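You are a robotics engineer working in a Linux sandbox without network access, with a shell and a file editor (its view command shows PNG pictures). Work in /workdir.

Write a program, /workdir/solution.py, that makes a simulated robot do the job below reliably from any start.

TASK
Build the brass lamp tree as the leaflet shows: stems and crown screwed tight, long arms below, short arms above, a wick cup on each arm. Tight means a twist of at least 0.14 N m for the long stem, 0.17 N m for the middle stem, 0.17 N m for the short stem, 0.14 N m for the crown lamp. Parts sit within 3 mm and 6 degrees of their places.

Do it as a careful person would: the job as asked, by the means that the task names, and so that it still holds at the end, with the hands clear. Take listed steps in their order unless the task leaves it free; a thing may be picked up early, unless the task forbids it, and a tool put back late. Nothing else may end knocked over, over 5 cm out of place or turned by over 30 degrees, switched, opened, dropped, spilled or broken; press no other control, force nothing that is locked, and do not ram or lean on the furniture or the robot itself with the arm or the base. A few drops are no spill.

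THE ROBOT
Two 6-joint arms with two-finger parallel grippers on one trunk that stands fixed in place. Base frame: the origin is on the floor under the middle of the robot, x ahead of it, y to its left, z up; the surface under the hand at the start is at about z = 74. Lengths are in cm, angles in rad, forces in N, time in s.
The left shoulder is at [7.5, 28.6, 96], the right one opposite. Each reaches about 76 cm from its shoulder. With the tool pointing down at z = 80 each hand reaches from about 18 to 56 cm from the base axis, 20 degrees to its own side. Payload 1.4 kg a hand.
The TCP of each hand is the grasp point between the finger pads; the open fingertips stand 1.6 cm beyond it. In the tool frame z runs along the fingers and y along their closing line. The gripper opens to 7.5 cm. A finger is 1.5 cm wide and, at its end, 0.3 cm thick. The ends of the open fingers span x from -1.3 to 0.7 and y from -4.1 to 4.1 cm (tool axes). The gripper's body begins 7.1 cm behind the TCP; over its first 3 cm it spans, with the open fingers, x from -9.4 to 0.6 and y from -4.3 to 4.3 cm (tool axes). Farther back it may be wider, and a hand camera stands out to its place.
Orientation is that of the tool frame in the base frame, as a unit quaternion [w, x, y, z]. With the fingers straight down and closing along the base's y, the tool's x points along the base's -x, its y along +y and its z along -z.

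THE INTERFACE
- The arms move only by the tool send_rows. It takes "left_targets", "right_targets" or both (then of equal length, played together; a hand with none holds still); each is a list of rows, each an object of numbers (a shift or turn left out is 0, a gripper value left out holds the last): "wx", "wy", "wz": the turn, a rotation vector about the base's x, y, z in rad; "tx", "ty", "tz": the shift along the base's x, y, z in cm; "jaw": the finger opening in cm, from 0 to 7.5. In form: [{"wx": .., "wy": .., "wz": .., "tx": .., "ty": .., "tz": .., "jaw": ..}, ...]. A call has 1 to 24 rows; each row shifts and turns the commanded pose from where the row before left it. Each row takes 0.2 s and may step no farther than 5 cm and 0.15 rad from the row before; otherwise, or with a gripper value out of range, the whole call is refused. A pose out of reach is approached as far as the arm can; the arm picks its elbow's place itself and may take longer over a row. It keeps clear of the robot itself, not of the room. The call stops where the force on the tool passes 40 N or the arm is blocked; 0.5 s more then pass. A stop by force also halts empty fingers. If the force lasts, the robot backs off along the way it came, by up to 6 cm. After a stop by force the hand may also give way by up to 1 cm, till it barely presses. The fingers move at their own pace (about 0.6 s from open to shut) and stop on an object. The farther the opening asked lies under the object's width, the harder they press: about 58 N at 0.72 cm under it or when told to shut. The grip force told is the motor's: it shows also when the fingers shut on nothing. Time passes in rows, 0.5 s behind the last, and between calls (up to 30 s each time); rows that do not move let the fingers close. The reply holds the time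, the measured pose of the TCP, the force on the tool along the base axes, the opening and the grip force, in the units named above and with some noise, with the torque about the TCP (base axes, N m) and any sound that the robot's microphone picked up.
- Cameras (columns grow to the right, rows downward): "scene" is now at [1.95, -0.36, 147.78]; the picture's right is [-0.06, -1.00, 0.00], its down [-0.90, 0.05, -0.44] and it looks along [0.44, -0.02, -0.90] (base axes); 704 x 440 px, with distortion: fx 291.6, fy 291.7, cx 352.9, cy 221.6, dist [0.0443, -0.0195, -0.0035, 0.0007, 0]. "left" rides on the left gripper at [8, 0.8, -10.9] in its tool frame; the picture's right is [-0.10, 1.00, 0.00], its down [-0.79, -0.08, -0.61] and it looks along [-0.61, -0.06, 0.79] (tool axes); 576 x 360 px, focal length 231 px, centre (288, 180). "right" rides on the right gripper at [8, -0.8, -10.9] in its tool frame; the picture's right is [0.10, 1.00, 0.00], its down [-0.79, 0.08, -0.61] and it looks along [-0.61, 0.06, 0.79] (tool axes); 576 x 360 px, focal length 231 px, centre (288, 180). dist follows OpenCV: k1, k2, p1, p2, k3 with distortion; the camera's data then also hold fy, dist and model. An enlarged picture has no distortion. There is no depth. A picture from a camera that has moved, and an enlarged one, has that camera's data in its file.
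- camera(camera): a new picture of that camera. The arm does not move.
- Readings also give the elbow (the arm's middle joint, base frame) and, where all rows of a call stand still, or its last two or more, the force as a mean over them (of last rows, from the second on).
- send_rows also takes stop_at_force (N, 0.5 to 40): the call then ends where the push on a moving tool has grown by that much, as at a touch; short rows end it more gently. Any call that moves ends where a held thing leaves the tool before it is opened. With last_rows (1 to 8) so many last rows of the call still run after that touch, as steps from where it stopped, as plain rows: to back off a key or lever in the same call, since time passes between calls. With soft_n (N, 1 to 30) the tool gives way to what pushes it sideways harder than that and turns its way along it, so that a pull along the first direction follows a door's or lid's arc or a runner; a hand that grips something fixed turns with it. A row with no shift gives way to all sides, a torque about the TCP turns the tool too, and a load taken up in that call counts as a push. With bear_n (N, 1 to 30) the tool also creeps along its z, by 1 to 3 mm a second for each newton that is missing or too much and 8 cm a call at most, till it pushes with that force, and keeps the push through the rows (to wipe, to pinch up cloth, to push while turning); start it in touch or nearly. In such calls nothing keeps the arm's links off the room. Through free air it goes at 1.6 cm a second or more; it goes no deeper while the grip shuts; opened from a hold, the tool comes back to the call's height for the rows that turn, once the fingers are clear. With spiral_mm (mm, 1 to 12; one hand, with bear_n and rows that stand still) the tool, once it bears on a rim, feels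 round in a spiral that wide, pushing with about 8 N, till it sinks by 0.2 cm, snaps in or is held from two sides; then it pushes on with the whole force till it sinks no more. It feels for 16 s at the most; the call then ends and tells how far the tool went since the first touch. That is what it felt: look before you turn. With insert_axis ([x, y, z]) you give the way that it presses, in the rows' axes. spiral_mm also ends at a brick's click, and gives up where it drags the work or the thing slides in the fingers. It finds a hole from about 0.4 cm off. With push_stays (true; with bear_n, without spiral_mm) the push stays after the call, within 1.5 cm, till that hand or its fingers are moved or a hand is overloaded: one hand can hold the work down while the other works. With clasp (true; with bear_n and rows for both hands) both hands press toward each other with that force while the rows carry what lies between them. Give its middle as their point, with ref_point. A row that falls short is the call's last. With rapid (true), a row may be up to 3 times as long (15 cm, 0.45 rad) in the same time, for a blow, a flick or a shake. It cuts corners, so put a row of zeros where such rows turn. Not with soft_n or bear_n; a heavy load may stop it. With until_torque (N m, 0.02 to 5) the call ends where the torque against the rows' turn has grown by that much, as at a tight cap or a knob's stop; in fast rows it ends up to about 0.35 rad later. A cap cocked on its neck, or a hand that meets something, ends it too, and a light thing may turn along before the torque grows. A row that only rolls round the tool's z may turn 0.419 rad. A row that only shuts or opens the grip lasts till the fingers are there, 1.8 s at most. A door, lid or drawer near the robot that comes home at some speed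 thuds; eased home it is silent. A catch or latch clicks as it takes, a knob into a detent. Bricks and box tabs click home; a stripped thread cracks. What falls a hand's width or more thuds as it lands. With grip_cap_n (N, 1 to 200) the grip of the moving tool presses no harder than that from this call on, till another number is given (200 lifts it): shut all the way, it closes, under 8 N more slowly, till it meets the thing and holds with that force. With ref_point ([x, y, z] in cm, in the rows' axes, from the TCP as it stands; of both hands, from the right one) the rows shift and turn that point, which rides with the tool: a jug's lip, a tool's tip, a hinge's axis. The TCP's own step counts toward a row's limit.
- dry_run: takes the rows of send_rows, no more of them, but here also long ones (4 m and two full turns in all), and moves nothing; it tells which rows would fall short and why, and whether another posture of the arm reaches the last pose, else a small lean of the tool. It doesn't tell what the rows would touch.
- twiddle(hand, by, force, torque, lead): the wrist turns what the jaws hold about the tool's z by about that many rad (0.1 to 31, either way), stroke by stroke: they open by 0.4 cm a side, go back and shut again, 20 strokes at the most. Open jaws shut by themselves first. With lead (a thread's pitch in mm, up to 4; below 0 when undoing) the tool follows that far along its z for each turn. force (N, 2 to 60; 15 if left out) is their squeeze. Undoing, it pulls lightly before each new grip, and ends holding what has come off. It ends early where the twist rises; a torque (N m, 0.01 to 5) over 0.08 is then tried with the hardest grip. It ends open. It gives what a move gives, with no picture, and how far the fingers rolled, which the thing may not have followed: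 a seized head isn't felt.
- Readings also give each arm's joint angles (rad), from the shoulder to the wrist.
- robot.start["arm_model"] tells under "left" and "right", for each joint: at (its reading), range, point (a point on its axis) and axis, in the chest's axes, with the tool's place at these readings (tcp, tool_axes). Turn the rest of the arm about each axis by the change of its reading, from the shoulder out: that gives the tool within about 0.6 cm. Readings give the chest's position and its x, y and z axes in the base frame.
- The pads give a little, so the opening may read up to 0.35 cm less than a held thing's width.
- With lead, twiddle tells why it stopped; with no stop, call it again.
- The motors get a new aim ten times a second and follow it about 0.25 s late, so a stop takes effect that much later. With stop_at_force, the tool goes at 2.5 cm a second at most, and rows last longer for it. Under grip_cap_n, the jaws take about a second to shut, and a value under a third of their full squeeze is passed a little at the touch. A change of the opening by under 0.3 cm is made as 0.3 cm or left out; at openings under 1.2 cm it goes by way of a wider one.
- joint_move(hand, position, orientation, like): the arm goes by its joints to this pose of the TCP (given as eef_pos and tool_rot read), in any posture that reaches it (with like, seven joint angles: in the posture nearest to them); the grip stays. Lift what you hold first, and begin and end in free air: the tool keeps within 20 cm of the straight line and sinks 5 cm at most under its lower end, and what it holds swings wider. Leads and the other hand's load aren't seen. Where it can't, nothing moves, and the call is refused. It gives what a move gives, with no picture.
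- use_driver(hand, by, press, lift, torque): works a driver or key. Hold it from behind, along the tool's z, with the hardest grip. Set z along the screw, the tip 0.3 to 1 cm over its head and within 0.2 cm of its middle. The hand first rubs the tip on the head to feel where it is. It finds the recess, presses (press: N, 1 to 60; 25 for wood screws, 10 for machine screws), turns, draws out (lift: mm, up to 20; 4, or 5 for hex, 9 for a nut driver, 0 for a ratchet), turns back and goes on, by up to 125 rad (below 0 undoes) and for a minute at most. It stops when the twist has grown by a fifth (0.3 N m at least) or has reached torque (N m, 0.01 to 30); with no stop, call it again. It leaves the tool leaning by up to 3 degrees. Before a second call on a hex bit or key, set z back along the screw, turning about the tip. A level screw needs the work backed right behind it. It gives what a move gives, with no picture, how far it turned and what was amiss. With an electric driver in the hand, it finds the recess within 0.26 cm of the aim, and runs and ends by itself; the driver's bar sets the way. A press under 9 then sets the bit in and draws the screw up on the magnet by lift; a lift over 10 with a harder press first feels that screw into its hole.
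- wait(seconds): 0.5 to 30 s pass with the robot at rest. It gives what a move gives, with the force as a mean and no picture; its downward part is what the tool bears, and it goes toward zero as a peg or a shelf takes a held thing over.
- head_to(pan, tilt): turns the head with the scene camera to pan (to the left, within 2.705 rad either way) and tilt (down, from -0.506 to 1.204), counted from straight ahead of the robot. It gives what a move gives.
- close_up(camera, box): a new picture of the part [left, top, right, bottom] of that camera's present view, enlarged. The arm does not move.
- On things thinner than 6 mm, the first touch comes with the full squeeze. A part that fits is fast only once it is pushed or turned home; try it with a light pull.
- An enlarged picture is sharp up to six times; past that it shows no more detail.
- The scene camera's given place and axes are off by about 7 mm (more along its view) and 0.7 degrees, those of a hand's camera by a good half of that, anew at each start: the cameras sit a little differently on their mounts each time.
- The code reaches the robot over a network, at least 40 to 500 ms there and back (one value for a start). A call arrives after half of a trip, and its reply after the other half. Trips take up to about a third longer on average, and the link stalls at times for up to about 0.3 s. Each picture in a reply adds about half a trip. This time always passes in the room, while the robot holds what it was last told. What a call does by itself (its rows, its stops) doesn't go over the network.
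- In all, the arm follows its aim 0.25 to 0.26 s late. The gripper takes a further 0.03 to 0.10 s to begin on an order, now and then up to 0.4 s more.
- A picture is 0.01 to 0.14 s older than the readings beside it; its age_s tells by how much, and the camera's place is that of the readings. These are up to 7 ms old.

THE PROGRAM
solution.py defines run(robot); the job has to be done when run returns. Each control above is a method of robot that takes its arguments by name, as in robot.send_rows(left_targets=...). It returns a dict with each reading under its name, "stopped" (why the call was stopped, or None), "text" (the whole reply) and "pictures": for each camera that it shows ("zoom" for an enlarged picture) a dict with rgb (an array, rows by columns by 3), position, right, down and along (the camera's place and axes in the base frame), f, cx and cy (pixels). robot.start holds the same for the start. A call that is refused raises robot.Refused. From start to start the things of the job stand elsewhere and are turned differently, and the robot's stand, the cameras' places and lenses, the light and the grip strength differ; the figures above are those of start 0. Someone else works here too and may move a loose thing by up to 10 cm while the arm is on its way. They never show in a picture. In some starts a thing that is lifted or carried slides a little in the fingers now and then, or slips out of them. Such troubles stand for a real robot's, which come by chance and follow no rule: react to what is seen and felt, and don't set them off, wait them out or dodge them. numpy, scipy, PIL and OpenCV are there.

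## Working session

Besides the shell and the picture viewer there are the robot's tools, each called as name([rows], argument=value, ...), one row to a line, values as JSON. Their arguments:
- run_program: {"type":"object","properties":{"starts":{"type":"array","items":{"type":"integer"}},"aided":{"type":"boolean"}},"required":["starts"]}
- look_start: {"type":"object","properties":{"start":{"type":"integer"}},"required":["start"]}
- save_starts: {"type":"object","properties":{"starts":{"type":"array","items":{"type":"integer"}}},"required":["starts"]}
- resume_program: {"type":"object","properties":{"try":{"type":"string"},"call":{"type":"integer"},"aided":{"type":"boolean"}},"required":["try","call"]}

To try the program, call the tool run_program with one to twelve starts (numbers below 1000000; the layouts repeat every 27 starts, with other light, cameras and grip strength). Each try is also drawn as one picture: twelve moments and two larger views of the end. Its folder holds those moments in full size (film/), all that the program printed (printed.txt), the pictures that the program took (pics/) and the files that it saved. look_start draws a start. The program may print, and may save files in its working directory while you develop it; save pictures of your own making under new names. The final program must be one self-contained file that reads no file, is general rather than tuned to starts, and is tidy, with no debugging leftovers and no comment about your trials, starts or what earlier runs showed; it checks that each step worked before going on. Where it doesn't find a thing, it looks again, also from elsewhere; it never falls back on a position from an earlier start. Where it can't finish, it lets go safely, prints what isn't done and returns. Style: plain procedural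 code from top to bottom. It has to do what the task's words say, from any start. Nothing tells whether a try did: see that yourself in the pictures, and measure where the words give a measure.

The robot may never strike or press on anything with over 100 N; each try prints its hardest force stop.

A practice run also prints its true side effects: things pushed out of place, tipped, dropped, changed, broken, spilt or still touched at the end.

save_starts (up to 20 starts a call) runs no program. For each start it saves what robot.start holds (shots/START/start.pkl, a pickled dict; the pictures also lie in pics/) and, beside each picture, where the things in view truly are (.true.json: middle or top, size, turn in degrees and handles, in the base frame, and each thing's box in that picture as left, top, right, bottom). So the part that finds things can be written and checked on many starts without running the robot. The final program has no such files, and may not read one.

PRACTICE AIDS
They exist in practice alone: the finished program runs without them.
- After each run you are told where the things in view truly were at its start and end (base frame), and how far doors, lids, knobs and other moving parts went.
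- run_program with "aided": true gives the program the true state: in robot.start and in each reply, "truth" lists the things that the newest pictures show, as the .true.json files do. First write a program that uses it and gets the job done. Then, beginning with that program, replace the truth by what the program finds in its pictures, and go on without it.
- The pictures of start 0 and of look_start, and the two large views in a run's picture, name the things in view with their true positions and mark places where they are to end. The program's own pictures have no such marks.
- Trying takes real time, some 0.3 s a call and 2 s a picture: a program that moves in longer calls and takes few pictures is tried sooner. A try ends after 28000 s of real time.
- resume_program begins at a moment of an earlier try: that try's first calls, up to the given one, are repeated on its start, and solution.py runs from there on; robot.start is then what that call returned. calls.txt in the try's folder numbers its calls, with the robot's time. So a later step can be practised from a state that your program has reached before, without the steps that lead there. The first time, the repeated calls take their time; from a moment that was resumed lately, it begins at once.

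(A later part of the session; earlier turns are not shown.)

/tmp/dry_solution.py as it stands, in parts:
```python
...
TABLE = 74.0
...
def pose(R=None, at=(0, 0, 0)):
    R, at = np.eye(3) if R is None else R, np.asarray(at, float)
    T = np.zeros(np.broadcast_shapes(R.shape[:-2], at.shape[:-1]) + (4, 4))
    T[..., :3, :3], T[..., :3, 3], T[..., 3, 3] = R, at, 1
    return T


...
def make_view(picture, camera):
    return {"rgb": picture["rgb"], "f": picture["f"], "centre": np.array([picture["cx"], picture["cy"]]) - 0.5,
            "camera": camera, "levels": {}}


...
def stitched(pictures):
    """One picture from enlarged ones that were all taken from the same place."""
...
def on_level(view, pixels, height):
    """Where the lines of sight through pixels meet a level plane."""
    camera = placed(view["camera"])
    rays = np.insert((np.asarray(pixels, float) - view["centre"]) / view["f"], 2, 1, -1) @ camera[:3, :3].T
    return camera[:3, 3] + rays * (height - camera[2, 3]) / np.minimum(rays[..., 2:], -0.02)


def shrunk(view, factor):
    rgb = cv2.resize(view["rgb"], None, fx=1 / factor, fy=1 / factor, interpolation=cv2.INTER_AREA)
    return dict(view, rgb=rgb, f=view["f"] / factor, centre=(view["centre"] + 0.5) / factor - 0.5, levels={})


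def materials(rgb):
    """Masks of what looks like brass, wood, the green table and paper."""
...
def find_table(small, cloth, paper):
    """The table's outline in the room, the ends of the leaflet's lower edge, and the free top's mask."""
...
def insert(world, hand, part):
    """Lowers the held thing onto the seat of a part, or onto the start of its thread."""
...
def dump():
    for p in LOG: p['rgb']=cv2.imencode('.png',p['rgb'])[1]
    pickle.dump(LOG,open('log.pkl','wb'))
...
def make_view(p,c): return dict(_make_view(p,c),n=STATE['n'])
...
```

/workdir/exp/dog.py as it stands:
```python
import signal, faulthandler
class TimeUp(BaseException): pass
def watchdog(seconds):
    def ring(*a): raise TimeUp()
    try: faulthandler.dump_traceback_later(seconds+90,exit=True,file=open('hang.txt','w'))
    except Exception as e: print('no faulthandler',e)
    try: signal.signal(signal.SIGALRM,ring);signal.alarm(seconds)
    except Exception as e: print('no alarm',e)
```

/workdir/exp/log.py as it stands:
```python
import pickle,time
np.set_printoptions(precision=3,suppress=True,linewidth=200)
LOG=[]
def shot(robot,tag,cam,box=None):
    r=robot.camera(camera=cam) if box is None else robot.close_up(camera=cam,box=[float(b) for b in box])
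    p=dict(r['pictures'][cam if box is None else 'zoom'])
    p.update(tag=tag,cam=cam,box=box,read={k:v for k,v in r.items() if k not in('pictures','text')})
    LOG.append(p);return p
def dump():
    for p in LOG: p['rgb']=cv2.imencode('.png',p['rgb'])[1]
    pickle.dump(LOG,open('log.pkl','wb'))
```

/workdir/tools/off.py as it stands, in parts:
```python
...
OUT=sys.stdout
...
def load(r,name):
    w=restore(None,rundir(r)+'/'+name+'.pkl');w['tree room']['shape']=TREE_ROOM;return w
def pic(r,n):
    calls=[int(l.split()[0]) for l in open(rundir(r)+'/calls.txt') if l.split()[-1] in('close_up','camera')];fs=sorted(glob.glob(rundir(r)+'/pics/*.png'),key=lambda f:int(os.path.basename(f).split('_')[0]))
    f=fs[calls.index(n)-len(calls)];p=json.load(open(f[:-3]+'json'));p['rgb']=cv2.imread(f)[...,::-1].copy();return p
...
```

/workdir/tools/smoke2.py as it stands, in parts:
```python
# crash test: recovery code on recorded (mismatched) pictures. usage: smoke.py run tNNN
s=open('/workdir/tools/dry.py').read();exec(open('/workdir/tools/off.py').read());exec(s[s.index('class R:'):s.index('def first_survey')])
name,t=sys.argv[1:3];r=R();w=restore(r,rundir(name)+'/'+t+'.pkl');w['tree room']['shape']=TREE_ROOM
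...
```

```bash
cd /workdir && cat src/60_motion.py src/65_look.py
```

```text
# ---------------------------------------------------------------- moving the arms
# An arm's errors are the offsets of its joints' readings, the shift and turn of its shoulder, and how much
# each joint sags. Besides, friction leaves each joint short of its aim by bias + way * friction, which is
# added to the aims and learnt anew from every move.

USUAL_ERRORS = np.r_[0, 0, 0, 0, 0, -0.01, 0, 0, -0.1, 0, -0.013, 0, 0, 2.2e-4, 0.4e-4, 5.4e-4, 8e-4, 0]
ERROR_SPREADS = np.r_[0.007, 0.004, 0.005, 0.04, 0.03, 0.04, 1.4, 1, 0.3, 0.004, 0.005, 0.015, np.full(6, 1e-4)]
FRICTION = np.array([0.0075, 0.0045, 0.005, 0.017, 0.014, 0.0135])
FRICTION_BY_LEVER = np.array([0, 5.2e-4, 5.5e-4, 2e-4, 6e-4, 0])
USUAL_BIAS = np.array([0, -0.003, -0.0035, -0.001, 0, 0.003])
STIFFNESS = np.array([7000, 7000, 7000, 950, 900, 1000])
JOINT_SCATTER = np.array([0.002, 0.0025, 0.003, 0.002, 0.0015, 0.002])
PARKED = {side: np.array([1.5 * sign, 0, 1.55, 1.3, 0, 0]) for side, sign in SIDE.items()}


def check(worked, trouble):
    """A step that fails raises RuntimeError; the robot then looks again and plans anew."""
    if not worked:
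        raise RuntimeError(trouble)


def read_joints(reply, side):
    """Joint angles, made finer with the tool pose that is read beside them."""
    j, s = reply[side + "_joint angles"], SIDE[side]
    q = np.array([-s * j[0], j[1], j[3], j[4], s * (j[5] - np.pi / 2), -s * j[6]])
    T = pose(Rotation.from_quat(np.roll(reply[side + "_tool_rot"], -1)).as_matrix(), reply[side + "_eef_pos"])
    weights = np.repeat([0.06, 0.6], 3)
    J = jacobian(SHOULDERS[side], q) * weights[:, None]
    return q + np.linalg.solve(J.T @ J + np.eye(6), J.T @ (weights * difference(T, forward(SHOULDERS[side], q))))


def jacobian_at(base, q, point):
    """How the joints move and turn a point of the tool."""
    J = jacobian(base, q)
    J[:3] += np.cross(J[3:].T, forward(base, q)[:3, :3] @ point).T
    return J


def sag_levers(q):
    return -jacobian_at(np.eye(4), q, (-4, 0, -9))[2]


def make_hand(robot, side):
    """A hand is the frame of its tool, with all that is known of its arm."""
    hand = {"robot": robot, "side": side, "parent": None, "held": None, "errors": USUAL_ERRORS.copy(),
            "bias": np.zeros(6), "friction": np.zeros(6), "reply": robot.start,
            "aim": forward(SHOULDERS[side], read_joints(robot.start, side))}
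    hand["camera"] = {"T": camera_mount(side), "parent": hand, "name": side, "lens": robot.start["pictures"][side]}
    reset_base(hand)
    return hand


def reset_base(hand):
    """Drops the correction that pictures gave for the place where the hand was."""
    hand["base"] = nudged(SHOULDERS[hand["side"]], hand["errors"][6:12])
    take_readings(hand, hand["reply"])


def take_readings(hand, reply):
    read = read_joints(reply, hand["side"])
    offset = hand["errors"][:6] + hand["errors"][12:] * sag_levers(read)
    hand.update(q=read + offset, offset=offset, jaw=reply[hand["side"] + "_gripper_width"], reply=reply)
    hand["T"] = forward(hand["base"], hand["q"])
    arm = carry_balls(inverse(hand["T"]), arm_balls(hand["base"], hand["q"]))
    hand["shape"] = ball_shape(np.vstack([gripper_balls(hand["jaw"]), arm]))


def learn_errors(hand, sightings):
    """Fits the arm's errors to sightings: joint readings, the tool's true pose and its covariance."""
    for _ in range(5):
        errors = hand["errors"]
        base = nudged(SHOULDERS[hand["side"]], errors[6:12])
        hessian = np.diag(ERROR_SPREADS ** -2)
        gradient = hessian @ (USUAL_ERRORS - errors)
        for read, T, covariance in sightings:
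            q = read + errors[:6] + errors[12:] * sag_levers(read)
            J, by_base = jacobian(base, q), np.eye(6)
            by_base[:3, 3:] = np.cross(np.eye(3), T[:3, 3] - base[:3, 3]).T
            A = np.hstack([J, by_base, J * sag_levers(read)])
            miss = difference(T, forward(base, q))
            weight = np.linalg.inv(2 * covariance + np.diag(np.repeat([0.07, 0.003], 3) ** 2))
            weight /= np.sqrt(1 + miss @ weight @ miss / 12)
            hessian, gradient = hessian + A.T @ weight @ A, gradient + A.T @ weight @ miss
        hand["errors"] = errors + np.linalg.solve(hessian, gradient)
    reset_base(hand)


def joint_room(hand, q):
    """How far the nearest joint is from the end of its range, or from folding the hand onto the upper arm."""
    room = np.array(np.minimum(q - hand["offset"] - LOWEST, HIGHEST + hand["offset"] - q).min(-1))
    folded = (room > 0) & (q[..., 2] + q[..., 3] > 2.8)
    if folded.any():
        frames = links(hand["base"], q[folded])
        outmost = apply(inverse(frames[1]) @ frames[-1], OUTMOST[:, :3])
        gap = norm(outmost - np.maximum(outmost[..., 2:], 0) * UP) - OUTMOST[:, 3]
        room[folded] = np.minimum(room[folded], (gap.min(-1) - 6.5) / 20)
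    return room


def send(hand, steps, **options):
    """Sends the tool's aim through poses, and the jaws to openings. Tells why it was stopped, if it was."""
    for first in range(0, len(steps), 24):
        rows, aim = [], hand["aim"]
        for step in steps[first:first + 24]:
            if np.ndim(step):
                rows.append(dict(zip(("tx", "ty", "tz", "wx", "wy", "wz"), difference(step, aim).tolist())))
                aim = step
            else:
                rows.append({"jaw": float(step)})
        take_readings(hand, hand["robot"].send_rows(**{hand["side"] + "_targets": rows}, **options))
        if hand["reply"]["stopped"] or "out of reach" in hand["reply"]["text"]:
            hand["aim"] = forward(SHOULDERS[hand["side"]], hand["q"] - hand["offset"])
            return hand["reply"]["stopped"] or "out of reach"
        hand["aim"] = aim
    return None


def restate_aim(hand):
    """Gives the arm its aim as a whole pose, since stops and many small steps leave it known only roughly."""
    if joint_room(hand, joints_for(SHOULDERS[hand["side"]], hand["aim"]) + hand["offset"]) > 0.08:
        quaternion = np.roll(Rotation.from_matrix(hand["aim"][:3, :3]).as_quat(), 1)
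        with suppress(hand["robot"].Refused):
            take_readings(hand, hand["robot"].joint_move(hand=hand["side"], position=hand["aim"][:3, 3].tolist(), orientation=quaternion.tolist(),
                                                         like=hand["reply"][hand["side"] + "_joint angles"]))


def aims_through(hand, corners, pace=1.0):
    """Aims of the tool, a row apart, that take the joints' aims along straight lines through these corners."""
    base, aims = SHOULDERS[hand["side"]], []
    corners = np.clip([joints_for(base, hand["aim"]), *(corners - hand["offset"])], LOWEST - [0, 0, 0.05, 0, 0, 0], HIGHEST)
    for a, b in zip(corners, corners[1:]):
        J = jacobian(base, np.linspace(a, b, 9))
        count = int(max(norm(J[:, :3] @ (b - a)).max() / 4.6, norm(J[:, 3:] @ (b - a)).max() / 0.14) / pace) + 1
        aims += list(forward(base, np.linspace(a, b, count + 1)[1:]))
    return aims


def droop(hand, q, carrying=True):
    """How far the aims must lie from the joints to bear the arm and its load."""
    weight = WEIGHTS[hand["held"]["kind"]] * carrying if hand["held"] else 0
    return USUAL_BIAS + hand["bias"] + weight * jacobian(hand["base"], q)[2] / STIFFNESS


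def follow(hand, path, pace=1.0, free=True, carrying=True, before=(), after=(), may_stop=False, **options):
    """Moves the joints through a path, making up for their friction; free says that the tool touches nothing."""
    corners, here, way = [], hand["q"], np.full(6, np.nan)
    for q in path:
        last_way, way = way, np.sign(q - here) * (abs(q - here) > 0.0005)
        lag = droop(hand, q, carrying) + way * (FRICTION + FRICTION_BY_LEVER * abs(sag_levers(q)) + hand["friction"])
        if np.any(way != last_way):
            corners.append(here + lag)
        corners.append(q + lag)
        last, here = here, q
    aims = aims_through(hand, corners, pace)
    stopped = send(hand, [*before, *aims, *after] + aims[-1:] * (1 + (abs(here - last).max() > 0.05)), rapid=pace > 1, **options)
    check(may_stop or not stopped, "the " + hand["side"] + " arm was stopped: " + str(stopped))
    check(may_stop or abs(here - hand["q"]).max() < 0.25, "the " + hand["side"] + " arm does not follow")
    if free:
        surprise = np.clip(here - hand["q"], -0.03, 0.03) * abs(way) * 0.65
        surprise += 0.003 * way * (way * (hand["q"] - last) < np.minimum(0.0015, 0.4 * abs(here - last)))
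        friction = np.clip(hand["friction"] + 0.3 * surprise * way, -0.006, 0.012)
        hand["bias"] = np.clip(hand["bias"] + surprise - way * (friction - hand["friction"]), -0.06, 0.06)
        hand["friction"] = friction


def glide(hand, goal, pace=0.3, **options):
    """Takes the tool straight to a pose."""
    step = difference(goal, hand["T"])
    count = int(max(norm(step[:3]) / 2, norm(step[3:]) / 0.13)) + 1
    follow(hand, [joints_for(hand["base"], nudged(hand["T"], step * (k + 1) / count)) for k in range(count)], pace, **options)


def set_jaws(hand, jaw, **options):
    """Aims the joints at where they stand, so that the arm neither presses nor springs, and moves the jaws."""
    aims = aims_through(hand, [hand["q"] + droop(hand, hand["q"], False)])
    send(hand, [*aims, aims[-1], jaw], **options)


def home_in(hand, goal, point=(0, 0, 0), within=(0.08, 0.08, 0.12), turned_within=0.012, tries=7):
    """Brings the tool to a pose, most exactly at that point of it, by the joints that do it best."""
    weights = 1 / np.r_[within, np.full(3, turned_within)]
    choices = (np.arange(1, 64)[:, None] >> np.arange(6)) % 2
    for _ in range(tries):
        miss = weights * difference(goal @ shift(*point), hand["T"] @ shift(*point))
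        if norm(miss[:3]) < 1 and norm(miss[3:]) < 2:
            break
        J = weights[:, None] * jacobian_at(hand["base"], hand["q"], point)
        steps = np.linalg.pinv(J * choices[:, None], 1e-3) @ miss
        cost = norm(steps @ J.T - miss) ** 2 + choices @ (0.3 * (norm(J.T) * JOINT_SCATTER) ** 2 + 0.02)
        follow(hand, [hand["q"] + np.clip(steps[np.argmin(cost)], -0.2, 0.2)])


# ---------------------------------------------------------------- looking
# The world holds the robot, its hands, the scene camera, the boards, the loose things and the tree.

# How far a thing may lie from where it is believed to be: the spreads of its shift and of its turn.
GRIP_PLAY = (0.13, 0.05, 0.13), (0.025, 0.05, 0.025)
TABLE_PLAY = (0.3, 0.3, 0.11), (0.025, 0.025, 0.1)
FOOT_PLAY = (0.1, 0.1, 0.01), (1e-4, 1e-4, 0.01)
SEAT_PLAY = {"four-slot hub": (0.01, (0.001, 0.001, 0.05)), "three-slot hub": (0.01, (0.001, 0.001, 0.05)),
             "long arm": (0.02, 0.015), "short arm": (0.02, 0.015)}
SLIPS = (1, 0.2), (0, 0.2), (2, 0.2), (1, 0.42), (0, 0.45), (2, 0.45), (1, 0.65), (1, 0.9)
FINE = 0.15, 0.08, 0.04, 0.025


def frames_in(world):
    hands = list(world["hands"].values())
    return world["boards"] + world["loose"] + world["tree"] + hands + [h["held"] for h in hands if h["held"]]


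def pixels_in(camera, points):
    """Where points of the room lie in a camera's whole picture."""
    lens = camera["lens"]
    local = apply(inverse(placed(camera)), points)
    flat = local[..., :2] / np.maximum(local[..., 2:], 0.1)
    square = np.minimum(norm(flat)[..., None] ** 2, 2)
    k1, k2 = lens["dist"][:2] if lens.get("dist") is not None else (0, 0)
    return lens["f"] * flat * (1 + k1 * square + k2 * square ** 2) + [lens["cx"], lens["cy"]]


def picture_size(camera):
    return np.array(camera["lens"]["rgb"].shape[1::-1])


def in_sight(camera, point):
    pixel = pixels_in(camera, point)
    return np.all((pixel > 10) & (pixel < picture_size(camera) - 10))


def enlarged(world, camera, corner, size):
    corner = np.clip(corner, 0, picture_size(camera) - size)
    return world["robot"].close_up(camera=camera["name"], box=np.r_[corner, corner + size].tolist())["pictures"]["zoom"]


def view_of(world, camera, points, border=0.6):
    """An enlarged view that holds these points of the room, with a border in cm."""
    whole = picture_size(camera)
    pixels = np.clip(pixels_in(camera, points), 0, whole)
    spare = border * camera["lens"]["f"] / norm(points - placed(camera)[:3, 3]).min()
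    size = whole * np.clip(np.max((np.ptp(pixels, axis=0) + 2 * spare) / whole), 1 / 6, 1)
    return make_view(enlarged(world, camera, (pixels.min(0) + pixels.max(0) - size) / 2, size), camera)


def whole_view(world, camera):
    return make_view(world["robot"].camera(camera=camera["name"])["pictures"][camera["name"]], camera)


def overview(world):
    """One fine view of the whole table from the scene camera."""
    camera = world["scene"]
    pixels = pixels_in(camera, np.array([(x, y, TABLE) for x in (17, 86) for y in (-66, 57)]))
    pixels, size = np.clip(pixels, 0, picture_size(camera)), picture_size(camera) / 4.4
    columns, lines = (np.linspace(low, high - side, int((high - low - side) / (0.88 * side)) + 2)
                      for low, high, side in zip(pixels.min(0), pixels.max(0), size))
    return make_view(stitched([enlarged(world, camera, (u, v), size) for v in lines for u in columns]), camera)


def still_view(world, camera, points, border=0.6):
    """An enlarged view whose camera stays where it is now."""
    return view_of(world, dict(camera, T=placed(camera), parent=None), points, border)


def points_of(frame):
    return apply(placed(frame), skin(frame["shape"]))


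def match(shares, counts):
    """The share of all fitted contours that met an edge."""
    return shares @ counts / max(counts.sum(), 40)


def missing_kinds(world):
    present = [frame.get("kind") for frame in frames_in(world)]
    return [kind for kind, count in KIT.items() if present.count(kind) < count]


def take_in(world, found):
    """Adds found things to the loose ones, the surest first, as far as the kit lacks them and their places are free."""
    for thing in sorted(found, key=lambda t: -t["quality"]):
        shared = [np.mean(shape_distance(other["shape"], apply(inverse(placed(other)), points_of(thing))) < 0.5)
                  for other in world["loose"] + world["tree"]]
        if thing["kind"] in missing_kinds(world) and max(shared, default=0) < 0.45:
            world["loose"].append(thing)


def leaflet_frame(edge):
    """A slab that leans back from the leaflet's lower edge."""
    along = (edge[1] - edge[0]) * np.sign(edge[1, 1] - edge[0, 1])
    half = norm(along) / 2 + 0.5
    return {"T": shift(*edge.mean(0)) @ turn(2, np.arctan2(-along[0], along[1])),
            "shape": make_shape([plate([(0, 0), (20, 0), (20, 30), (12, 30)], -half, half, 5)])}


def first_survey(world):
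    """Finds the table, the leaflet, the boards and the parts. Returns the view that showed them."""
    view = overview(world)
    small = shrunk(view, view["f"] / 640)
    _, wood, cloth, paper = materials(small["rgb"])
    region = find_table(small, cloth, paper)[2]
    world["boards"] = find_boards(view, small, wood & region)
    take_in(world, find_parts(view, small, region, list(KIT), world["boards"], [])[0])
    return view


def note_table(world, view):
    small = shrunk(view, view["f"] / 640)
    world["table"], edge, _ = find_table(small, *materials(small["rgb"])[2:])
    world["fixtures"] = [] if edge is None else [leaflet_frame(edge)]


def sighting(world, hand):
    """The tool's true pose as its camera sees it among the things on the table, with the pairs that show it."""
    view = whole_view(world, dict(hand["camera"]))
    tool = view["camera"]["parent"] = {"T": hand["T"], "shape": hand["shape"], "read": hand["q"] - hand["offset"]}
    eye = placed(view["camera"])
    seen = [f for f in world["boards"] + world["loose"]
            if in_picture(view, project(view, middle(f))[0]) and norm(middle(f) - eye[:3, 3]) < 50]
    if len(seen) < 3:
        return None
    tool["pairs"], tries = [(view, frame) for frame in seen], []
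    depth = np.median([project(view, middle(frame))[1] for frame in seen])
    for roll in (0, -0.07, 0.07):
        rolled = eye @ turn(2, roll)
        tool["T"] = rolled @ inverse(hand["camera"]["T"])
        slide = likely_shifts(view, seen, [tool], 0.16 * depth, 1)[0]
        aimed = pose(swing(rolled[:3, 2] * depth + 0.7 * slide, rolled[:3, 2]) @ rolled[:3, :3], rolled[:3, 3])
        tool["T"] = aimed @ inverse(hand["camera"]["T"])
        shares, counts, covariance = fit(tool["pairs"], [belief(tool, 1, 0.05)], [tool], (0.9, 0.5, 0.3, 0.15, 0.06))
        tries.append((match(shares, counts), tool["T"], covariance))
        if tries[-1][0] > 0.66:
            break
    share, tool["T"], tool["covariance"] = max(tries, key=lambda t: t[0])
    return tool if share > 0.52 else None


def adjust_all(world, view, tools):
    """Fits the scene camera, the things and the tools' poses to all their views together."""
    things = world["boards"] + world["loose"]
    beliefs = [belief(world["scene"], 0.5, 0.01)] + [belief(tool, 1, 0.05) for tool in tools]
    for thing in things:
        lifted = thing["kind"] in KIT and near_board(middle(thing), world["boards"], 4)
        tilt = 0.05 if lifted else 0.02 if thing["T"][2, 2] < 0.999 else 0.001
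        beliefs.append(belief(thing, [2, 2, 0.3 if lifted else 0.01 + tilt], [tilt, tilt, 0.1]))
    pairs = [(view, thing) for thing in things] + [pair for tool in tools for pair in tool["pairs"]]
    fit(pairs, beliefs, things, (0.15, 0.08, 0.04))


def find_mount(world, hand):
    """Measures how a hand's camera sits, from the outlines of the open fingers."""
    camera, fingers = hand["camera"], {"T": np.eye(4), "parent": hand, "shape": finger_outlines()}
    views = [whole_view(world, camera), make_view(enlarged(world, camera, (178, 110), np.array([220, 138])), camera)]
    given, tries = belief(camera, 0.4, 0.005), []
    for slide in likely_shifts(views[1], [fingers], [], 1.0):
        for depth in (-0.6, 0, 0.6):
            camera["T"] = moved(given[1], -slide @ hand["T"][:3, :3]) @ shift(0, 0, depth)
            shares, _, _ = fit([(view, fingers) for view in views], [given], spreads=(0.2, 0.15, 0.1, 0.05, 0.03))
            tries.append((shares.mean(), camera["T"]))
    share, best = max(tries, key=lambda t: t[0])
    camera["T"] = best if share > 0.7 else given[1]
    return share > 0.7


def refit(view, frames, free, shift_sigma, turn_sigma, others, reach=1.0):
    """Fits one free frame so that the frames lie on a view's edges, searching farther if need be."""
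    pairs, given = [(view, frame) for frame in frames], belief(free, shift_sigma, turn_sigma)
    sense = -1 if any(free is link for link in lineage(view["camera"])) else 1
    axes = np.eye(3) if free.get("parent") is None else placed(free["parent"])[:3, :3]
    best = (0, given[1])
    for slide in likely_shifts(view, frames, others, reach) + [np.zeros(3)]:
        free["T"] = moved(given[1], sense * slide @ axes)
        shares, counts, _ = fit(pairs, [given], others, FINE)
        best = max(best, (match(shares, counts), free["T"]), key=lambda b: b[0])
        if best[0] > 0.68:
            break
    free["T"] = best[1] if best[0] > 0.35 else given[1]
    return best[0]


def likely_poses(views, hand, thing, others):
    """Poses in which to look for a thing: as believed, shifted onto edges and, if held, turned between the fingers."""
    given, axes = thing["T"], np.eye(3) if thing["parent"] is None else placed(thing["parent"])[:3, :3]
    turns = [turn(axis, sense * angle) for axis, angle in SLIPS for sense in (1, -1) if thing is hand["held"]]
    yield given
    for slip in [np.eye(4)] + turns:
        for view in views:
            start = thing["T"] = shift(0, 0, 1) @ slip @ shift(0, 0, -1) @ given
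            for slide in likely_shifts(view, [thing], others, 1.0, 1 + (len(views) == 1)):
                yield moved(start, slide @ axes)


def refit_thing(views, hand, thing, play, others):
    """Fits a thing to views, the nearer to its believed pose the better. Tells how well it suits them."""
    given, best, points = thing["T"], (0, thing["T"]), skin(thing["shape"])
    for start in likely_poses(views, hand, thing, others):
        thing["T"] = start
        shares, counts, _ = fit([(view, thing) for view in views], [belief(thing, *play)], others, FINE)
        change = norm(apply(thing["T"], points) - apply(given, points)).mean()
        TRIED.append((match(shares, counts), change))  # DEV
        best = max(best, (match(shares, counts) - 0.08 * min(change, 1), thing["T"]), key=lambda b: b[0])
        if best[0] > 0.68:
            break
    thing["T"] = best[1] if best[0] > 0.4 else given
    return best[0]


def is_hidden(views, frame, others, least=35):
    return sum(len(visible_edges(view, frame, others)[0]) for view in views) < least


def look_at(world, hand, thing):
    """Notes just where the hand's camera shows a thing. Tells whether it is about where it was believed to be, or hidden."""
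    views, others, held = [view_of(world, hand["camera"], points_of(thing), 1.0)], frames_in(world), thing is hand["held"]
    return (is_hidden(views, thing, others, 35 if held else 70)
            or refit_thing(views, hand, thing, GRIP_PLAY if held else TABLE_PLAY, others) > 0.46)


def find_hand(world, hand):
    """Measures where a hand is among the boards and things that its camera shows."""
    view, frames, given = whole_view(world, hand["camera"]), world["boards"] + world["loose"], hand["T"]
    pairs = [(view, frame) for frame in frames if norm(middle(frame) - given[:3, 3]) < frame["shape"]["radius"] + 10]
    shares, counts, _ = fit(pairs, [belief(hand, 0.3, 0.004)], frames_in(world), (0.4, 0.25, *FINE))
    say('  find hand %.2f' % match(shares, counts), counts, (10 * difference(hand['T'], given)).round(1)); snap(view, frames, frames_in(world), 'hand')  # DEV
    hand["T"] = hand["T"] if match(shares, counts) > 0.45 else given
    hand["base"] = hand["T"] @ inverse(forward(np.eye(4), hand["q"]))


def watch(world, hand, thing, play, part):
    """Measures from all three cameras how a thing lies to the seat of a part. Tells whether both were seen."""
    others, support = frames_in(world), part["parent"]
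    seat = seat_of(part)[:3, 3]
    points = np.vstack([points_of(thing), seat + 3 * np.eye(3), seat - 3 * np.eye(3)])
    near = [p for p in without(world["tree"], thing) if norm(middle(p) - seat) < p["shape"]["radius"] + 5]
    views = [view_of(world, hand["camera"], points)]
    beliefs = [belief(hand, 0.15, 0.003), belief(world["tree"][0], *FOOT_PLAY)]
    beliefs += [belief(link, *SEAT_PLAY[link["kind"]]) for link in lineage(support) if link["kind"] in SEAT_PLAY]
    refit(views[0], near, hand, 0.2, 0.003, others, 0.8)
    for camera in (world["scene"], world["hands"][OTHER[hand["side"]]]["camera"]):
        if in_sight(camera, seat):
            view = still_view(world, camera, points)
            given = belief(view["camera"], 0.2, 0.002)
            if any(refit(view, frames, view["camera"], 0.2, 0.002, others, 0.8) > 0.45 for frames in (near, near + [thing])):
                views.append(view)
                beliefs.append(given)
    hidden = thing is hand["held"] and is_hidden(views, thing, others)
    if not hidden:
        refit_thing(views, hand, thing, play, others)
    pairs = [(view, frame) for frame in [thing] + near for view in views]
    shares, counts, _ = fit(pairs, beliefs + [belief(thing, *play)], others, FINE)
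    say('  watch', len(views), '%.2f' % match(shares[len(views):], counts[len(views):]), shares[:len(views)].round(2), counts[:len(views)])  # DEV
    for view in views: snap(view, near + [thing], others, 'w')  # DEV
    hand["base"] = hand["T"] @ inverse(forward(np.eye(4), hand["q"]))
    k = len(views)
    return (hidden or match(shares[:k], counts[:k]) > 0.48) and (counts[k:].sum() < 60 or match(shares[k:], counts[k:]) > 0.45)
```

```bash
cd /workdir && cat tools/off.py; grep -n "def find_table" -A32 src/50_find.py; grep -n "def materials" -A22 src/50_find.py; python - <<'E'
import pickle,sys
sys.path.insert(0,'tools')
from off import *
w=load('033_start1044','t76')
print(w['table'].round(1))
w=load('033_start1071','t167')
print(w['table'].round(1))
E
```

```text
# offline helpers: exec(open('tools/off.py').read())
import pickle,sys,os,time,json,glob
os.makedirs('/tmp/dry',exist_ok=True);os.chdir('/tmp/dry')
exec(compile(''.join(open(f).read() for f in sorted(glob.glob('/workdir/src/[0-9]*.py'))+['/workdir/exp/dog.py','/workdir/exp/log.py','/workdir/exp/dbg.py']),'all','exec'))
sys.path.insert(0,'/workdir/tools');from plot import grid
OUT=sys.stdout
def rundir(r): return sorted(glob.glob('/workdir/runs/'+r))[-1] if glob.glob('/workdir/runs/'+r) else sorted(glob.glob('/workdir/runs/'+r+'*'))[-1]
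def load(r,name):
    w=restore(None,rundir(r)+'/'+name+'.pkl');w['tree room']['shape']=TREE_ROOM;return w
def pic(r,n):
    calls=[int(l.split()[0]) for l in open(rundir(r)+'/calls.txt') if l.split()[-1] in('close_up','camera')];fs=sorted(glob.glob(rundir(r)+'/pics/*.png'),key=lambda f:int(os.path.basename(f).split('_')[0]))
    f=fs[calls.index(n)-len(calls)];p=json.load(open(f[:-3]+'json'));p['rgb']=cv2.imread(f)[...,::-1].copy();return p
def hand_at(w,r,side,n,jaw=None):
    m=[m for m in pickle.load(open(rundir(r)+'/moves.pkl','rb')) if m['side']==side and m['n']<=n][-1];h=w['hands'][side]
    h['q']=m['q'];h['T']=forward(h['base'],h['q']);h['jaw']=jaw or h['jaw']
    h['shape']=ball_shape(np.vstack([gripper_balls(h['jaw']),carry_balls(inverse(h['T']),arm_balls(h['base'],h['q']))]));return h
242:def find_table(small, cloth, paper):
243-    """The table's outline in the room, the ends of the leaflet's lower edge, and the free top's mask."""
244-    green = 1 - opened(1 - opened(cloth, 7), 25)
245-    outline = cv2.convexHull(blobs(green, 1)[0].astype(np.int32))
246-    region = cv2.erode(cv2.fillPoly(np.zeros_like(cloth), [outline], 1), None, iterations=3)
247-    leaflet = None
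248-    for pixels in blobs(opened(paper, 3) & region, 1500)[:1]:
249-        sheet = cv2.convexHull(pixels.astype(np.int32))
250-        cv2.fillPoly(region, [sheet], 0)
251-        corners = on_level(small, cv2.approxPolyDP(sheet, 4, True)[:, 0], TABLE)
252-        sides = np.stack([corners, np.roll(corners, -1, 0)], 1)
253-        leaflet = min(sides, key=lambda s: s[:, 0].mean() - 2 * min(abs(s[0, 1] - s[1, 1]), 20))
254-    return on_level(small, outline[:, 0], TABLE)[:, :2].astype(np.float32), leaflet, region
255-
256-
29:def materials(rgb):
30-    """Masks of what looks like brass, wood, the green table and paper."""
31-    rgb = rgb.astype(np.float32)
32-    red, green, blue = rgb[..., 0], rgb[..., 1], rgb[..., 2]
33-    yellow = yellowness(rgb)
34-    brass = (yellow + np.maximum(green - 185, 0) / 150 + 0.2 * (green > 0.95 * red) > 0.54) & (yellow > 0.2)
35-    brass |= (red > 243) & (green > 238)
36-    wood = ~brass & (yellow > 0.17) & (red > green) & (green > 45)
37-    cloth = ~brass & (green > 1.1 * red) & (green > blue)
38-    paper = (blue > 150) & (abs(yellow) < 0.17)
39-    return [mask.astype(np.uint8) for mask in (brass, wood, cloth, paper)]
40-
41-
42-def blobs(mask, least):
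43-    """The pixels (column, row) of each patch of at least so many, the largest first."""
44-    _, labels, stats, _ = cv2.connectedComponentsWithStats(mask)
45-    order = [k for k in np.argsort(-stats[:, 4]) if k and stats[k, 4] >= least]
46-    return [np.argwhere(labels[y:y + h, x:x + w].T == k) + [x, y] for k in order for x, y, w, h in [stats[k, :4]]]
47-
48-
49-def opened(mask, size):
50-    return cv2.morphologyEx(mask, cv2.MORPH_OPEN, np.ones((size, size), np.uint8))
51-
[[ 32.6 -58.8]
 [ 32.5 -58.6]
 [ 31.8 -57.1]
 [ 19.6  31.3]
 [ 19.5  32.2]
 [ 26.1  56.9]
 [ 26.6  58.2]
 [ 27.3  59.9]
 [ 28.3  62. ]
 [ 55.8  74.1]
 [ 85.7  71.8]
 [ 87.1 -59.6]
 [ 34.  -59.1]
 [ 33.4 -59.1]]
[[ 32.8 -58.7]
 [ 32.2 -57.2]
 [ 32.1 -48.4]
 [ 32.   40.7]
 [ 32.   63.1]
 [ 52.8  72.3]
 [ 84.4  71.5]
 [ 87.  -60. ]
 [ 33.9 -59.1]]
```

View /workdir/runs/033_start1044/v0095_5.jpg

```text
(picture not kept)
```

```bash
cd /workdir && cat tools/dry.py | head -70; cat src/75_setup.py; ls runs | wc -l; ls runs | tail -90 | tr '\n' ' '; df -h . | tail -1
```

```text
# kinematic dry run of solution.py with perfect vision: python tools/dry.py layout...
import pickle,sys,os,time
os.makedirs('/tmp/dry',exist_ok=True);os.chdir('/tmp/dry');exec(compile(open('/tmp/dry_solution.py').read(),'/tmp/dry_solution.py','exec'))
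LAY=pickle.load(open('/workdir/cache/layouts','rb'))
class R:
    class Refused(Exception): pass
    def __init__(s):
        s.start=pickle.load(open('/workdir/shots/0/start.pkl','rb'));s.T={h:forward(SHOULDERS[h],read_joints(s.start,h)) for h in SIDE};s.t=0
        s.q={h:read_joints(s.start,h) for h in SIDE};s.jaw={h:7.5 for h in SIDE};s.width=0
    def rep(s):
        r=dict(s.start,stopped=None,clock=s.t,text='')
        for h in SIDE:
            q=s.q[h];T=forward(SHOULDERS[h],q);k=SIDE[h];r[h+'_joint angles']=[-k*q[0],q[1],0,q[2],q[3],k*q[4]+np.pi/2,-k*q[5]];r[h+'_eef_pos']=T[:3,3];r[h+'_tool_rot']=np.roll(Rotation.from_matrix(T[:3,:3]).as_quat(),1);r[h+'_gripper_width']=s.jaw[h]
        r['pictures']=dict(r['pictures'],zoom=r['pictures']['scene']);return r
    def send_rows(s,**k):
        s.t+=.8
        for h in SIDE:
            for w in k.get(h+'_targets',[]):
                d=np.array([w.get(a,0) for a in('tx','ty','tz','wx','wy','wz')]);m=3 if k.get('rapid') else 1;assert norm(d[:3])<5*m and norm(d[3:])<.15*m,d;s.T[h]=nudged(s.T[h],d);s.t+=.2
                a=joints_for(SHOULDERS[h],s.T[h]);s.q[h]=np.clip(s.q[h],a-FRICTION,a+FRICTION)
                if 'jaw' in w: s.jaw[h]=w['jaw'] or s.width;s.t+=.5
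        return s.rep()
    def __getattr__(s,n): return lambda **k:s.rep()
def first_survey(w):
    for k in('boards','loose'): w[k]=[make_thing(a,b.copy()) for a,b in lay[k]]
    w['scene']['T']=lay['scene']
def note_table(w,v): w['table']=lay['table'];w['fixtures']=[leaflet_frame(lay['edge'])]
def sighting(w,h): return dict(read=h['q']-h['offset'],T=h['T'],covariance=np.eye(6)*1e-6)
find_mount=adjust_all=look_at=look_at_held=watch=lambda *a,**k:True
_pick=pick
def pick(w,p): r.width=p["width"];return _pick(w,p)
_say=say;OUT=sys.stdout
def say(*a):
    if not str(a[0]).startswith('  ') or 'lookout' in str(a[0]): _say(*a)
def save(*a): pass
if os.path.exists('/workdir/tools/dry_more.py'): exec(open('/workdir/tools/dry_more.py').read())
for n in sys.argv[1:]:
    lay=LAY[int(n)];r=R();STATE['n']=0;print('=== layout',n);run(r)
# ---------------------------------------------------------------- getting about

def travel(world, hand, q, jaw=None):
    """Takes an arm to these joint angles round everything in its way; the other arm makes room if need be."""
    jaw = hand["jaw"] if jaw is None else jaw
    if abs(q - hand["q"]).max() < 0.05 and abs(jaw - hand["jaw"]) < 0.3:
        return
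    other, path = world["hands"][OTHER[hand["side"]]], None
    if gaps(body_balls(hand, q, jaw), [other], 6, floor=0) > 5:
        path = plan_path(world, hand, q, 1)
    if not path and abs(q - PARKED[hand["side"]]).max() > 0:
        travel(world, other, PARKED[other["side"]])
    for caution in (1, 0.6, 0.3, 0.15):
        path = path or plan_path(world, hand, q, caution)
        if not path: say('NOPATH', caution)  # DEV
    check(path, "no free way for the " + hand["side"] + " arm")
    hand.update(bias=hand["bias"] / 3, friction=hand["friction"] / 2)
    follow(hand, path, free=False, after=[jaw] if abs(jaw - hand["jaw"]) > 0.3 else [])
    restate_aim(hand)


def travel_to(world, hand, T, jaw=None):
    travel(world, hand, joints_for(hand["base"], T), jaw)


def viewpoints(world, hand, target, distance, steepness):
    """Joint angles at which a hand's camera looks at a point from about that far and that steeply, the best first.

    The arm had best leave the scene camera's sight of the point free.
    """
    count = 15000
    farther, steeper, rolls = RANDOM.normal(0, (0.15, 0.25, 1.1), (count, 3)).T
    cameras = (shift(*target) @ turn(2, RANDOM.uniform(0, 2 * np.pi, count)) @ turn(0, -np.pi / 2 - steepness - steeper)
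               @ shift(0, 0, -distance * (1 + abs(farther))) @ turn(2, rolls) @ turn(0, -0.25))
    q = joints_for(hand["base"], cameras @ inverse(hand["camera"]["T"]))
    costs = np.where((joint_room(hand, q) > 0.1) & (abs(q[:, 4]) < 1.15), abs(farther) + abs(steeper), np.inf)
    q, costs = q[np.argsort(costs)[:200]], np.sort(costs)[:200]
    balls, sight = body_balls(hand, q, WIDE_OPEN), unit(world["scene"]["T"][:3, 3] - target)
    costs += 0.06 * np.maximum(9 + balls[..., 3] - norm(np.cross(balls[..., :3] - target, sight)), 0).max(1)
    costs[gaps(balls, obstacles(world), 4) < 3] = np.inf
    return q[np.argsort(costs)[:np.isfinite(costs).sum()]]


def take_places(world, q, jaw, point):
    """Brings the builder to these joint angles, and the helper to where it sees a point of the tree past the builder.

    A point beside the trunk is best seen across the arm that it belongs to.
    """
    builder, helper, axis = world["builder"], world["helper"], world["tree"][0]["T"][:2, 3]
    travel(world, builder, q, jaw)
    distance = max(norm(axis - (38, 16 * SIDE[helper["side"]])), 38)
    lookouts = np.vstack([helper["q"], *(viewpoints(world, helper, np.r_[axis, TABLE + 14], distance + more, 0.3)[:70] for more in (0, 10))])
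    eyes = forward(helper["base"], lookouts) @ helper["camera"]["T"]
    sights, around = unit(point - eyes[:, :3, 3]), RANDOM.normal(point + UP, 0.9, (80, 3))
    costs = 2 * np.mean([hidden_from(eye, around, world["tree"] + [builder]) for eye in eyes[:, :3, 3]], 1)
    hid = costs / 2  # DEV
    costs += 0.6 * (sights[:, :2] @ unit(point[:2] - axis)) ** 2 * (norm(point[:2] - axis) > 1)
    costs += 0.02 * np.maximum(12 - SIDE[helper["side"]] * eyes[:, 1, 3], 0) + 0.5 * abs(sights[:, 2] + 0.3)
    costs += 0.015 * norm(point - eyes[:, :3, 3])
    costs += np.interp(abs(lookouts - helper["q"]).max(1), (0, 0.01, 3), (0, 0.25, 0.4))
    costs += 9 * (angle_between(sights, eyes[:, :3, 2] - 0.25 * eyes[:, :3, 1]) > 0.33)
    costs += 9 * (gaps(body_balls(helper, lookouts, WIDE_OPEN), [builder], 8, floor=0) < 7)
    say('  lookout', np.argmin(costs), len(costs), '%.2f hid %.2f' % (costs.min(), hid[np.argmin(costs)]), eyes[np.argmin(costs), :3, 3].round(0))  # DEV
    travel(world, helper, lookouts[np.argmin(costs)], WIDE_OPEN)
    travel(world, builder, q, jaw)


def calibrate(world, view):
    """Lets each hand's camera look at the table from several sides, to learn the errors of the arms and cameras."""
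    things = np.array([middle(thing) for thing in world["boards"] + world["loose"]])
    sightings = {side: [] for side in SIDE}
    for side, hand in world["hands"].items():
        for roll, out, across, height in ((0, 36, 20, 96), (1.2, 42, 26, 88), (0, 48, 2, 88), (-1.2, 34, 8, 90), (0, 30, 34, 88),
                                          (0.6, 38, 12, 92), (-0.6, 40, 20, 90), (0, 34, 0, 94)):
            at = RANDOM.normal([out, across * SIDE[side], height], (1, 1, 0))
            target = things[np.argsort(norm(things - at - [8, 0, 0]))[:5]].mean(0)
            at[1] = np.clip(at[1], target[1] - 14, target[1] + 14)
            T = shift(*at) @ turn(2, roll * SIDE[side]) @ turn(1, np.pi)
            lean = rotvec(swing((T @ hand["camera"]["T"])[:3, 2], target - (T @ hand["camera"]["T"])[:3, 3]))
            q = joints_for(hand["base"], nudged(T, np.r_[0, 0, 0, 0.5 * lean - [0, 0.01 * (out - 25), 0]]))
            if len(sightings[side]) < 5 and joint_room(hand, q) > 0.03:
                travel(world, hand, q)
                sightings[side] += filter(None, [sighting(world, hand)])
                learn_errors(hand, [(t["read"], t["T"], t["covariance"]) for t in sightings[side]])
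        travel(world, hand, PARKED[side])
        check(len(sightings[side]) >= 2, "the " + side + " camera does not see the parts")
    adjust_all(world, view, sightings["left"] + sightings["right"])
    for side, hand in world["hands"].items():
        learn_errors(hand, [(t["read"], t["T"], t["covariance"]) for t in sightings[side]])


def get_ready(world):
    """Parks the arms, and gets to know the table and the robot's own errors."""
    for side, hand in world["hands"].items():
        if "table" in world:
            travel(world, hand, PARKED[side])
        else:
            follow(hand, [PARKED[side]], free=False, before=[WIDE_OPEN])
            find_mount(world, hand)
    world["robot"].head_to(pan=0, tilt=1.0)
    lens = world["robot"].camera(camera="scene")["pictures"]["scene"]
    axes = Rotation.from_matrix(np.c_[lens["right"], lens["down"], lens["along"]]).as_matrix()
    world.update(scene={"T": pose(axes, lens["position"]), "name": "scene", "lens": lens}, loose=[])
    view = first_survey(world)
    note_table(world, view)
    calibrate(world, view)
    note_table(world, view)


107
007_start9 008_start0 008_start5 008_start6 008_start7 008_start8 009_start32 009_start34 010_start5 010_start7 011_start14 011_start15 011_start16 011_start17 011_start18 011_start19 011_start20 011_start21 011_start22 011_start23 011_start24 011_start25 012_start0 012_start1 012_start2 013_start13 014_start13 015_start13 016_start13 017_start13 018_start13 019_start10 019_start14 019_start21 019_start8 020_start14 021_start0 021_start10 021_start17 021_start19 021_start4 021_start8 022_start10 022_start4 023_start4 024_start4 025_start10 026_start10 027_start10 028_start27 028_start28 028_start29 028_start30 028_start31 028_start32 028_start40 028_start44 029_start10 030_start54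 030_start55 030_start56 030_start57 030_start58 030_start59 030_start60 030_start61 030_start62 030_start63 030_start64 030_start65 032_start66 032_start67 032_start68 032_start69 032_start70 032_start71 032_start72 032_start73 032_start74 032_start75 032_start76 032_start77 033_start1038 033_start1039 033_start1040 033_start1044 033_start1049 033_start1066 033_start1067 033_start1071 /dev/vda        252G   16G   67G  19% /
```

```bash
cd /workdir && sed -n 1,28p src/50_find.py; grep -n "def stitched" -A22 src/*.py | cut -d- -f3- | head -40; head -32 runs/033_start1044/calls.txt; ls runs/033_start1044/pics | head -30 | tr '\n' ' '; ls cache; grep -n '"table"' src/*.py
```

```text
# ---------------------------------------------------------------- finding things in a picture of the table

def stitched(pictures):
    """One picture from enlarged ones that were all taken from the same place."""
    f = pictures[0]["f"]
    spans = [(np.array([[0, 0], p["rgb"].shape[1::-1]]) - [p["cx"], p["cy"]]) * f / p["f"] for p in pictures]
    corner = np.floor(np.min(spans, (0, 1)))
    rgb = np.zeros((*np.ceil(np.max(spans, (0, 1)) - corner).astype(int)[::-1], 3), np.uint8)
    for p, span in zip(pictures, spans):
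        (left, top), (right, bottom) = (span - corner + [[2], [-1]]).astype(int)
        grid = np.dstack(np.meshgrid(np.arange(left, right), np.arange(top, bottom))) + corner + 0.5
        where = grid * p["f"] / f + [p["cx"] - 0.5, p["cy"] - 0.5]
        rgb[top:bottom, left:right] = cv2.remap(p["rgb"], where.astype(np.float32), None, cv2.INTER_CUBIC)
    return {"rgb": rgb, "f": f, "cx": -corner[0], "cy": -corner[1]}


def on_level(view, pixels, height):
    """Where the lines of sight through pixels meet a level plane."""
    camera = placed(view["camera"])
    rays = np.insert((np.asarray(pixels, float) - view["centre"]) / view["f"], 2, 1, -1) @ camera[:3, :3].T
    return camera[:3, 3] + rays * (height - camera[2, 3]) / np.minimum(rays[..., 2:], -0.02)


def shrunk(view, factor):
    rgb = cv2.resize(view["rgb"], None, fx=1 / factor, fy=1 / factor, interpolation=cv2.INTER_AREA)
    return dict(view, rgb=rgb, f=view["f"] / factor, centre=(view["centre"] + 0.5) / factor - 0.5, levels={})


src/50_find.py:3:def stitched(pictures):
    """One picture from enlarged ones that were all taken from the same place."""
    f = pictures[0]["f"]
    spans = [(np.array([[0, 0], p["rgb"].shape[1::-1]]) - [p["cx"], p["cy"]]) * f / p["f"] for p in pictures]
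    corner = np.floor(np.min(spans, (0, 1)))
    rgb = np.zeros((*np.ceil(np.max(spans, (0, 1)) - corner).astype(int)[::-1], 3), np.uint8)
    for p, span in zip(pictures, spans):
        (left, top), (right, bottom) = (span - corner + [[2], [-1]]).astype(int)
        grid = np.dstack(np.meshgrid(np.arange(left, right), np.arange(top, bottom))) + corner + 0.5
        where = grid * p["f"] / f + [p["cx"] - 0.5, p["cy"] - 0.5]
        rgb[top:bottom, left:right] = cv2.remap(p["rgb"], where.astype(np.float32), None, cv2.INTER_CUBIC)
    return {"rgb": rgb, "f": f, "cx": -corner[0], "cy": -corner[1]}


def on_level(view, pixels, height):
    """Where the lines of sight through pixels meet a level plane."""
    camera = placed(view["camera"])
    rays = np.insert((np.asarray(pixels, float) - view["centre"]) / view["f"], 2, 1, -1) @ camera[:3, :3].T
    return camera[:3, 3] + rays * (height - camera[2, 3]) / np.minimum(rays[..., 2:], -0.02)


def shrunk(view, factor):
    rgb = cv2.resize(view["rgb"], None, fx=1 / factor, fy=1 / factor, interpolation=cv2.INTER_AREA)
1 4.5 s send_rows
2 4.6 s camera
3 4.9 s close_up
4 9.3 s send_rows
5 9.5 s camera
6 9.8 s close_up
7 11.1 s head_to
8 11.3 s camera
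9 11.6 s close_up
10 11.8 s close_up
11 12.1 s close_up
12 12.3 s close_up
13 12.7 s close_up
14 13.0 s close_up
15 13.3 s close_up
16 13.5 s close_up
17 13.8 s close_up
18 14.1 s close_up
19 14.3 s close_up
20 14.6 s close_up
21 26.4 s send_rows
22 27.3 s joint_move
23 27.5 s camera
24 30.9 s send_rows
25 31.8 s joint_move
26 31.9 s camera
27 36.9 s send_rows
28 37.8 s joint_move
29 37.9 s camera
30 41.1 s send_rows
31 42.0 s joint_move
32 42.2 s camera
000_left.json 000_left.png 000_right.json 000_right.png 000_scene.json 000_scene.png 002_left.json 002_left.png 003_zoom.json 003_zoom.png 006_right.json 006_right.png 007_zoom.json 007_zoom.png 009_scene.json 009_scene.png 010_zoom.json 010_zoom.png 011_zoom.json 011_zoom.png 012_zoom.json 012_zoom.png 013_zoom.json 013_zoom.png 014_zoom.json 014_zoom.png 015_zoom.json 015_zoom.png 016_zoom.json 016_zoom.png 006_start0
006_start5
007_start1
007_start10
007_start11
007_start12
007_start13
007_start2
007_start3
007_start4
007_start6
007_start7
007_start8
007_start9
011_start14
011_start15
011_start16
011_start17
011_start18
011_start19
011_start20
011_start21
011_start22
011_start23
011_start24
011_start25
kinerr
kinerr011_start1
kinerr011_start2
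layouts
src/20_solids.py:62:    if "table" not in solid:
src/20_solids.py:70:        solid["table"] = ((gap - np.maximum(depth - 1, 0)) * np.float32(cell), corner, cell)
src/20_solids.py:71:    return solid["table"]
src/65_look.py:115:    world["table"], edge, _ = find_table(small, *materials(small["rgb"])[2:])
src/70_plan.py:235:    over_table = forward(hand["base"], nodes)[:, 0, 3] > world["table"][:, 0].min() + 3
src/70_plan.py:265:    edge = np.array([cv2.pointPolygonTest(world["table"], spot[:2].tolist(), True) for spot in spots])
src/75_setup.py:95:        if "table" in world:
```

```bash
cd /workdir && cat > tools/tab.py <<'E'
exec(open('/workdir/tools/off.py').read())
S={}
for d in sorted(glob.glob('/workdir/runs/0[23]*')):
    r=os.path.basename(d)
    if r<'021' or not os.path.exists(d+'/calls.txt') or not glob.glob(d+'/pics/*zoom.png'): continue
    L=[l.split() for l in open(d+'/calls.txt')][:40]
    try:
        k=[int(l[0]) for l in L if l[-1]=='head_to'][0]
        lens=pic(r,k+1);ps=[];n=k+2
        while L[n-1][-1]=='close_up': ps.append(pic(r,n));n+=1
        axes = Rotation.from_matrix(np.c_[lens["right"], lens["down"], lens["along"]]).as_matrix()
        v=make_view(stitched(ps),{"T": pose(axes, lens["position"])})
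        S[r]=shrunk(v,v['f']/640)
    except Exception as e: print(r,repr(e),file=OUT)
pickle.dump(S,open('/workdir/cache/smalls','wb'))
print(len(S),file=OUT)
E
timeout 500 python tools/tab.py
cat > tools/tab2.py <<'E'
exec(open('/workdir/tools/off.py').read())
S=pickle.load(open('/workdir/cache/smalls','rb'))
for r,s in S.items():
    t,e,reg=find_table(s,*materials(s['rgb'])[2:])
    near=[min([x for x in np.arange(10,50,.2) if cv2.pointPolygonTest(t,(x,y),False)>0],default=0) for y in (-45,-20,0,20,45)]
    rgb=cv2.blur(s['rgb'],(5,5)).astype(float)+1;ratio=rgb[...,1]/rgb[...,0]
    P=on_level(s,np.dstack(np.meshgrid(np.arange(rgb.shape[1]),np.arange(rgb.shape[0]))),TABLE);c=materials(s['rgb'])[2]>0
    top=c&(P[...,0]>36)&(P[...,0]<70)&(abs(P[...,1])<50);fl=(P[...,0]<max(near)-2)&(rgb[...,1]>20)
    print(r,np.round(near,1),'y %.0f %.0f xmax %.0f'%(t[:,1].min(),t[:,1].max(),t[:,0].max()),'top',np.percentile(ratio[top],[2,10,50,90]).round(2),'floor',np.percentile(ratio[fl],[50,99,99.9]).round(2),file=OUT)
E
timeout 500 python tools/tab2.py
```

```text
025_start10 IndexError('list index out of range')
026_start10 IndexError('list index out of range')
43
022_start10 [22.6 22.6 22.6 22.4 22.4] y -72 62 xmax 87 top [1.12 1.27 1.32 1.36] floor [1.01 1.08 1.1 ]
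022_start4 [26.8 26.8 27.  27.  27.2] y -70 61 xmax 87 top [1.13 1.26 1.3  1.34] floor [0.95 1.07 1.08]
027_start10 [22.6 22.6 22.6 22.4 22.4] y -72 62 xmax 86 top [1.12 1.27 1.32 1.36] floor [1.01 1.08 1.09]
028_start27 [27.6 27.2 27.  26.8 26.6] y -65 67 xmax 87 top [1.12 1.25 1.3  1.34] floor [0.95 1.07 1.08]
028_start28 [27.8 27.6 27.4 27.2 26.8] y -71 63 xmax 86 top [1.14 1.29 1.33 1.38] floor [0.97 1.09 1.1 ]
028_start29 [28.2 28.  27.8 27.8 27.6] y -67 64 xmax 86 top [1.12 1.26 1.31 1.35] floor [0.96 1.07 1.09]Traceback (most recent call last):
  File "/workdir/tools/tab2.py", line 9, in <module>
    print(r,np.round(near,1),'y %.0f %.0f xmax %.0f'%(t[:,1].min(),t[:,1].max(),t[:,0].max()),'top',np.percentile(ratio[top],[2,10,50,90]).round(2),'floor',np.percentile(ratio[fl],[50,99,99.9]).round(2),file=OUT)
                                                                                                                                                            ~~~~~~~~~~~~~^^^^^^^^^^^^^^^^^^^^^^^^
    return _quantile_unchecked(
        a, q, axis, out, overwrite_input, method, keepdims, weights)
    return _ureduce(a,
                    func=_quantile_ureduce_func,
    ...<5 lines>...
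                    overwrite_input=overwrite_input,
                    method=method)
    r = func(a, **kwargs)
    result = _quantile(arr,
                       quantiles=q,
    ...<2 lines>...
                       out=out,
                       weights=wgt)
    slices_having_nans = np.isnan(arr[-1, ...])
                                  ~~~^^^^^^^^^
IndexError: index -1 is out of bounds for axis 0 with size 0
```

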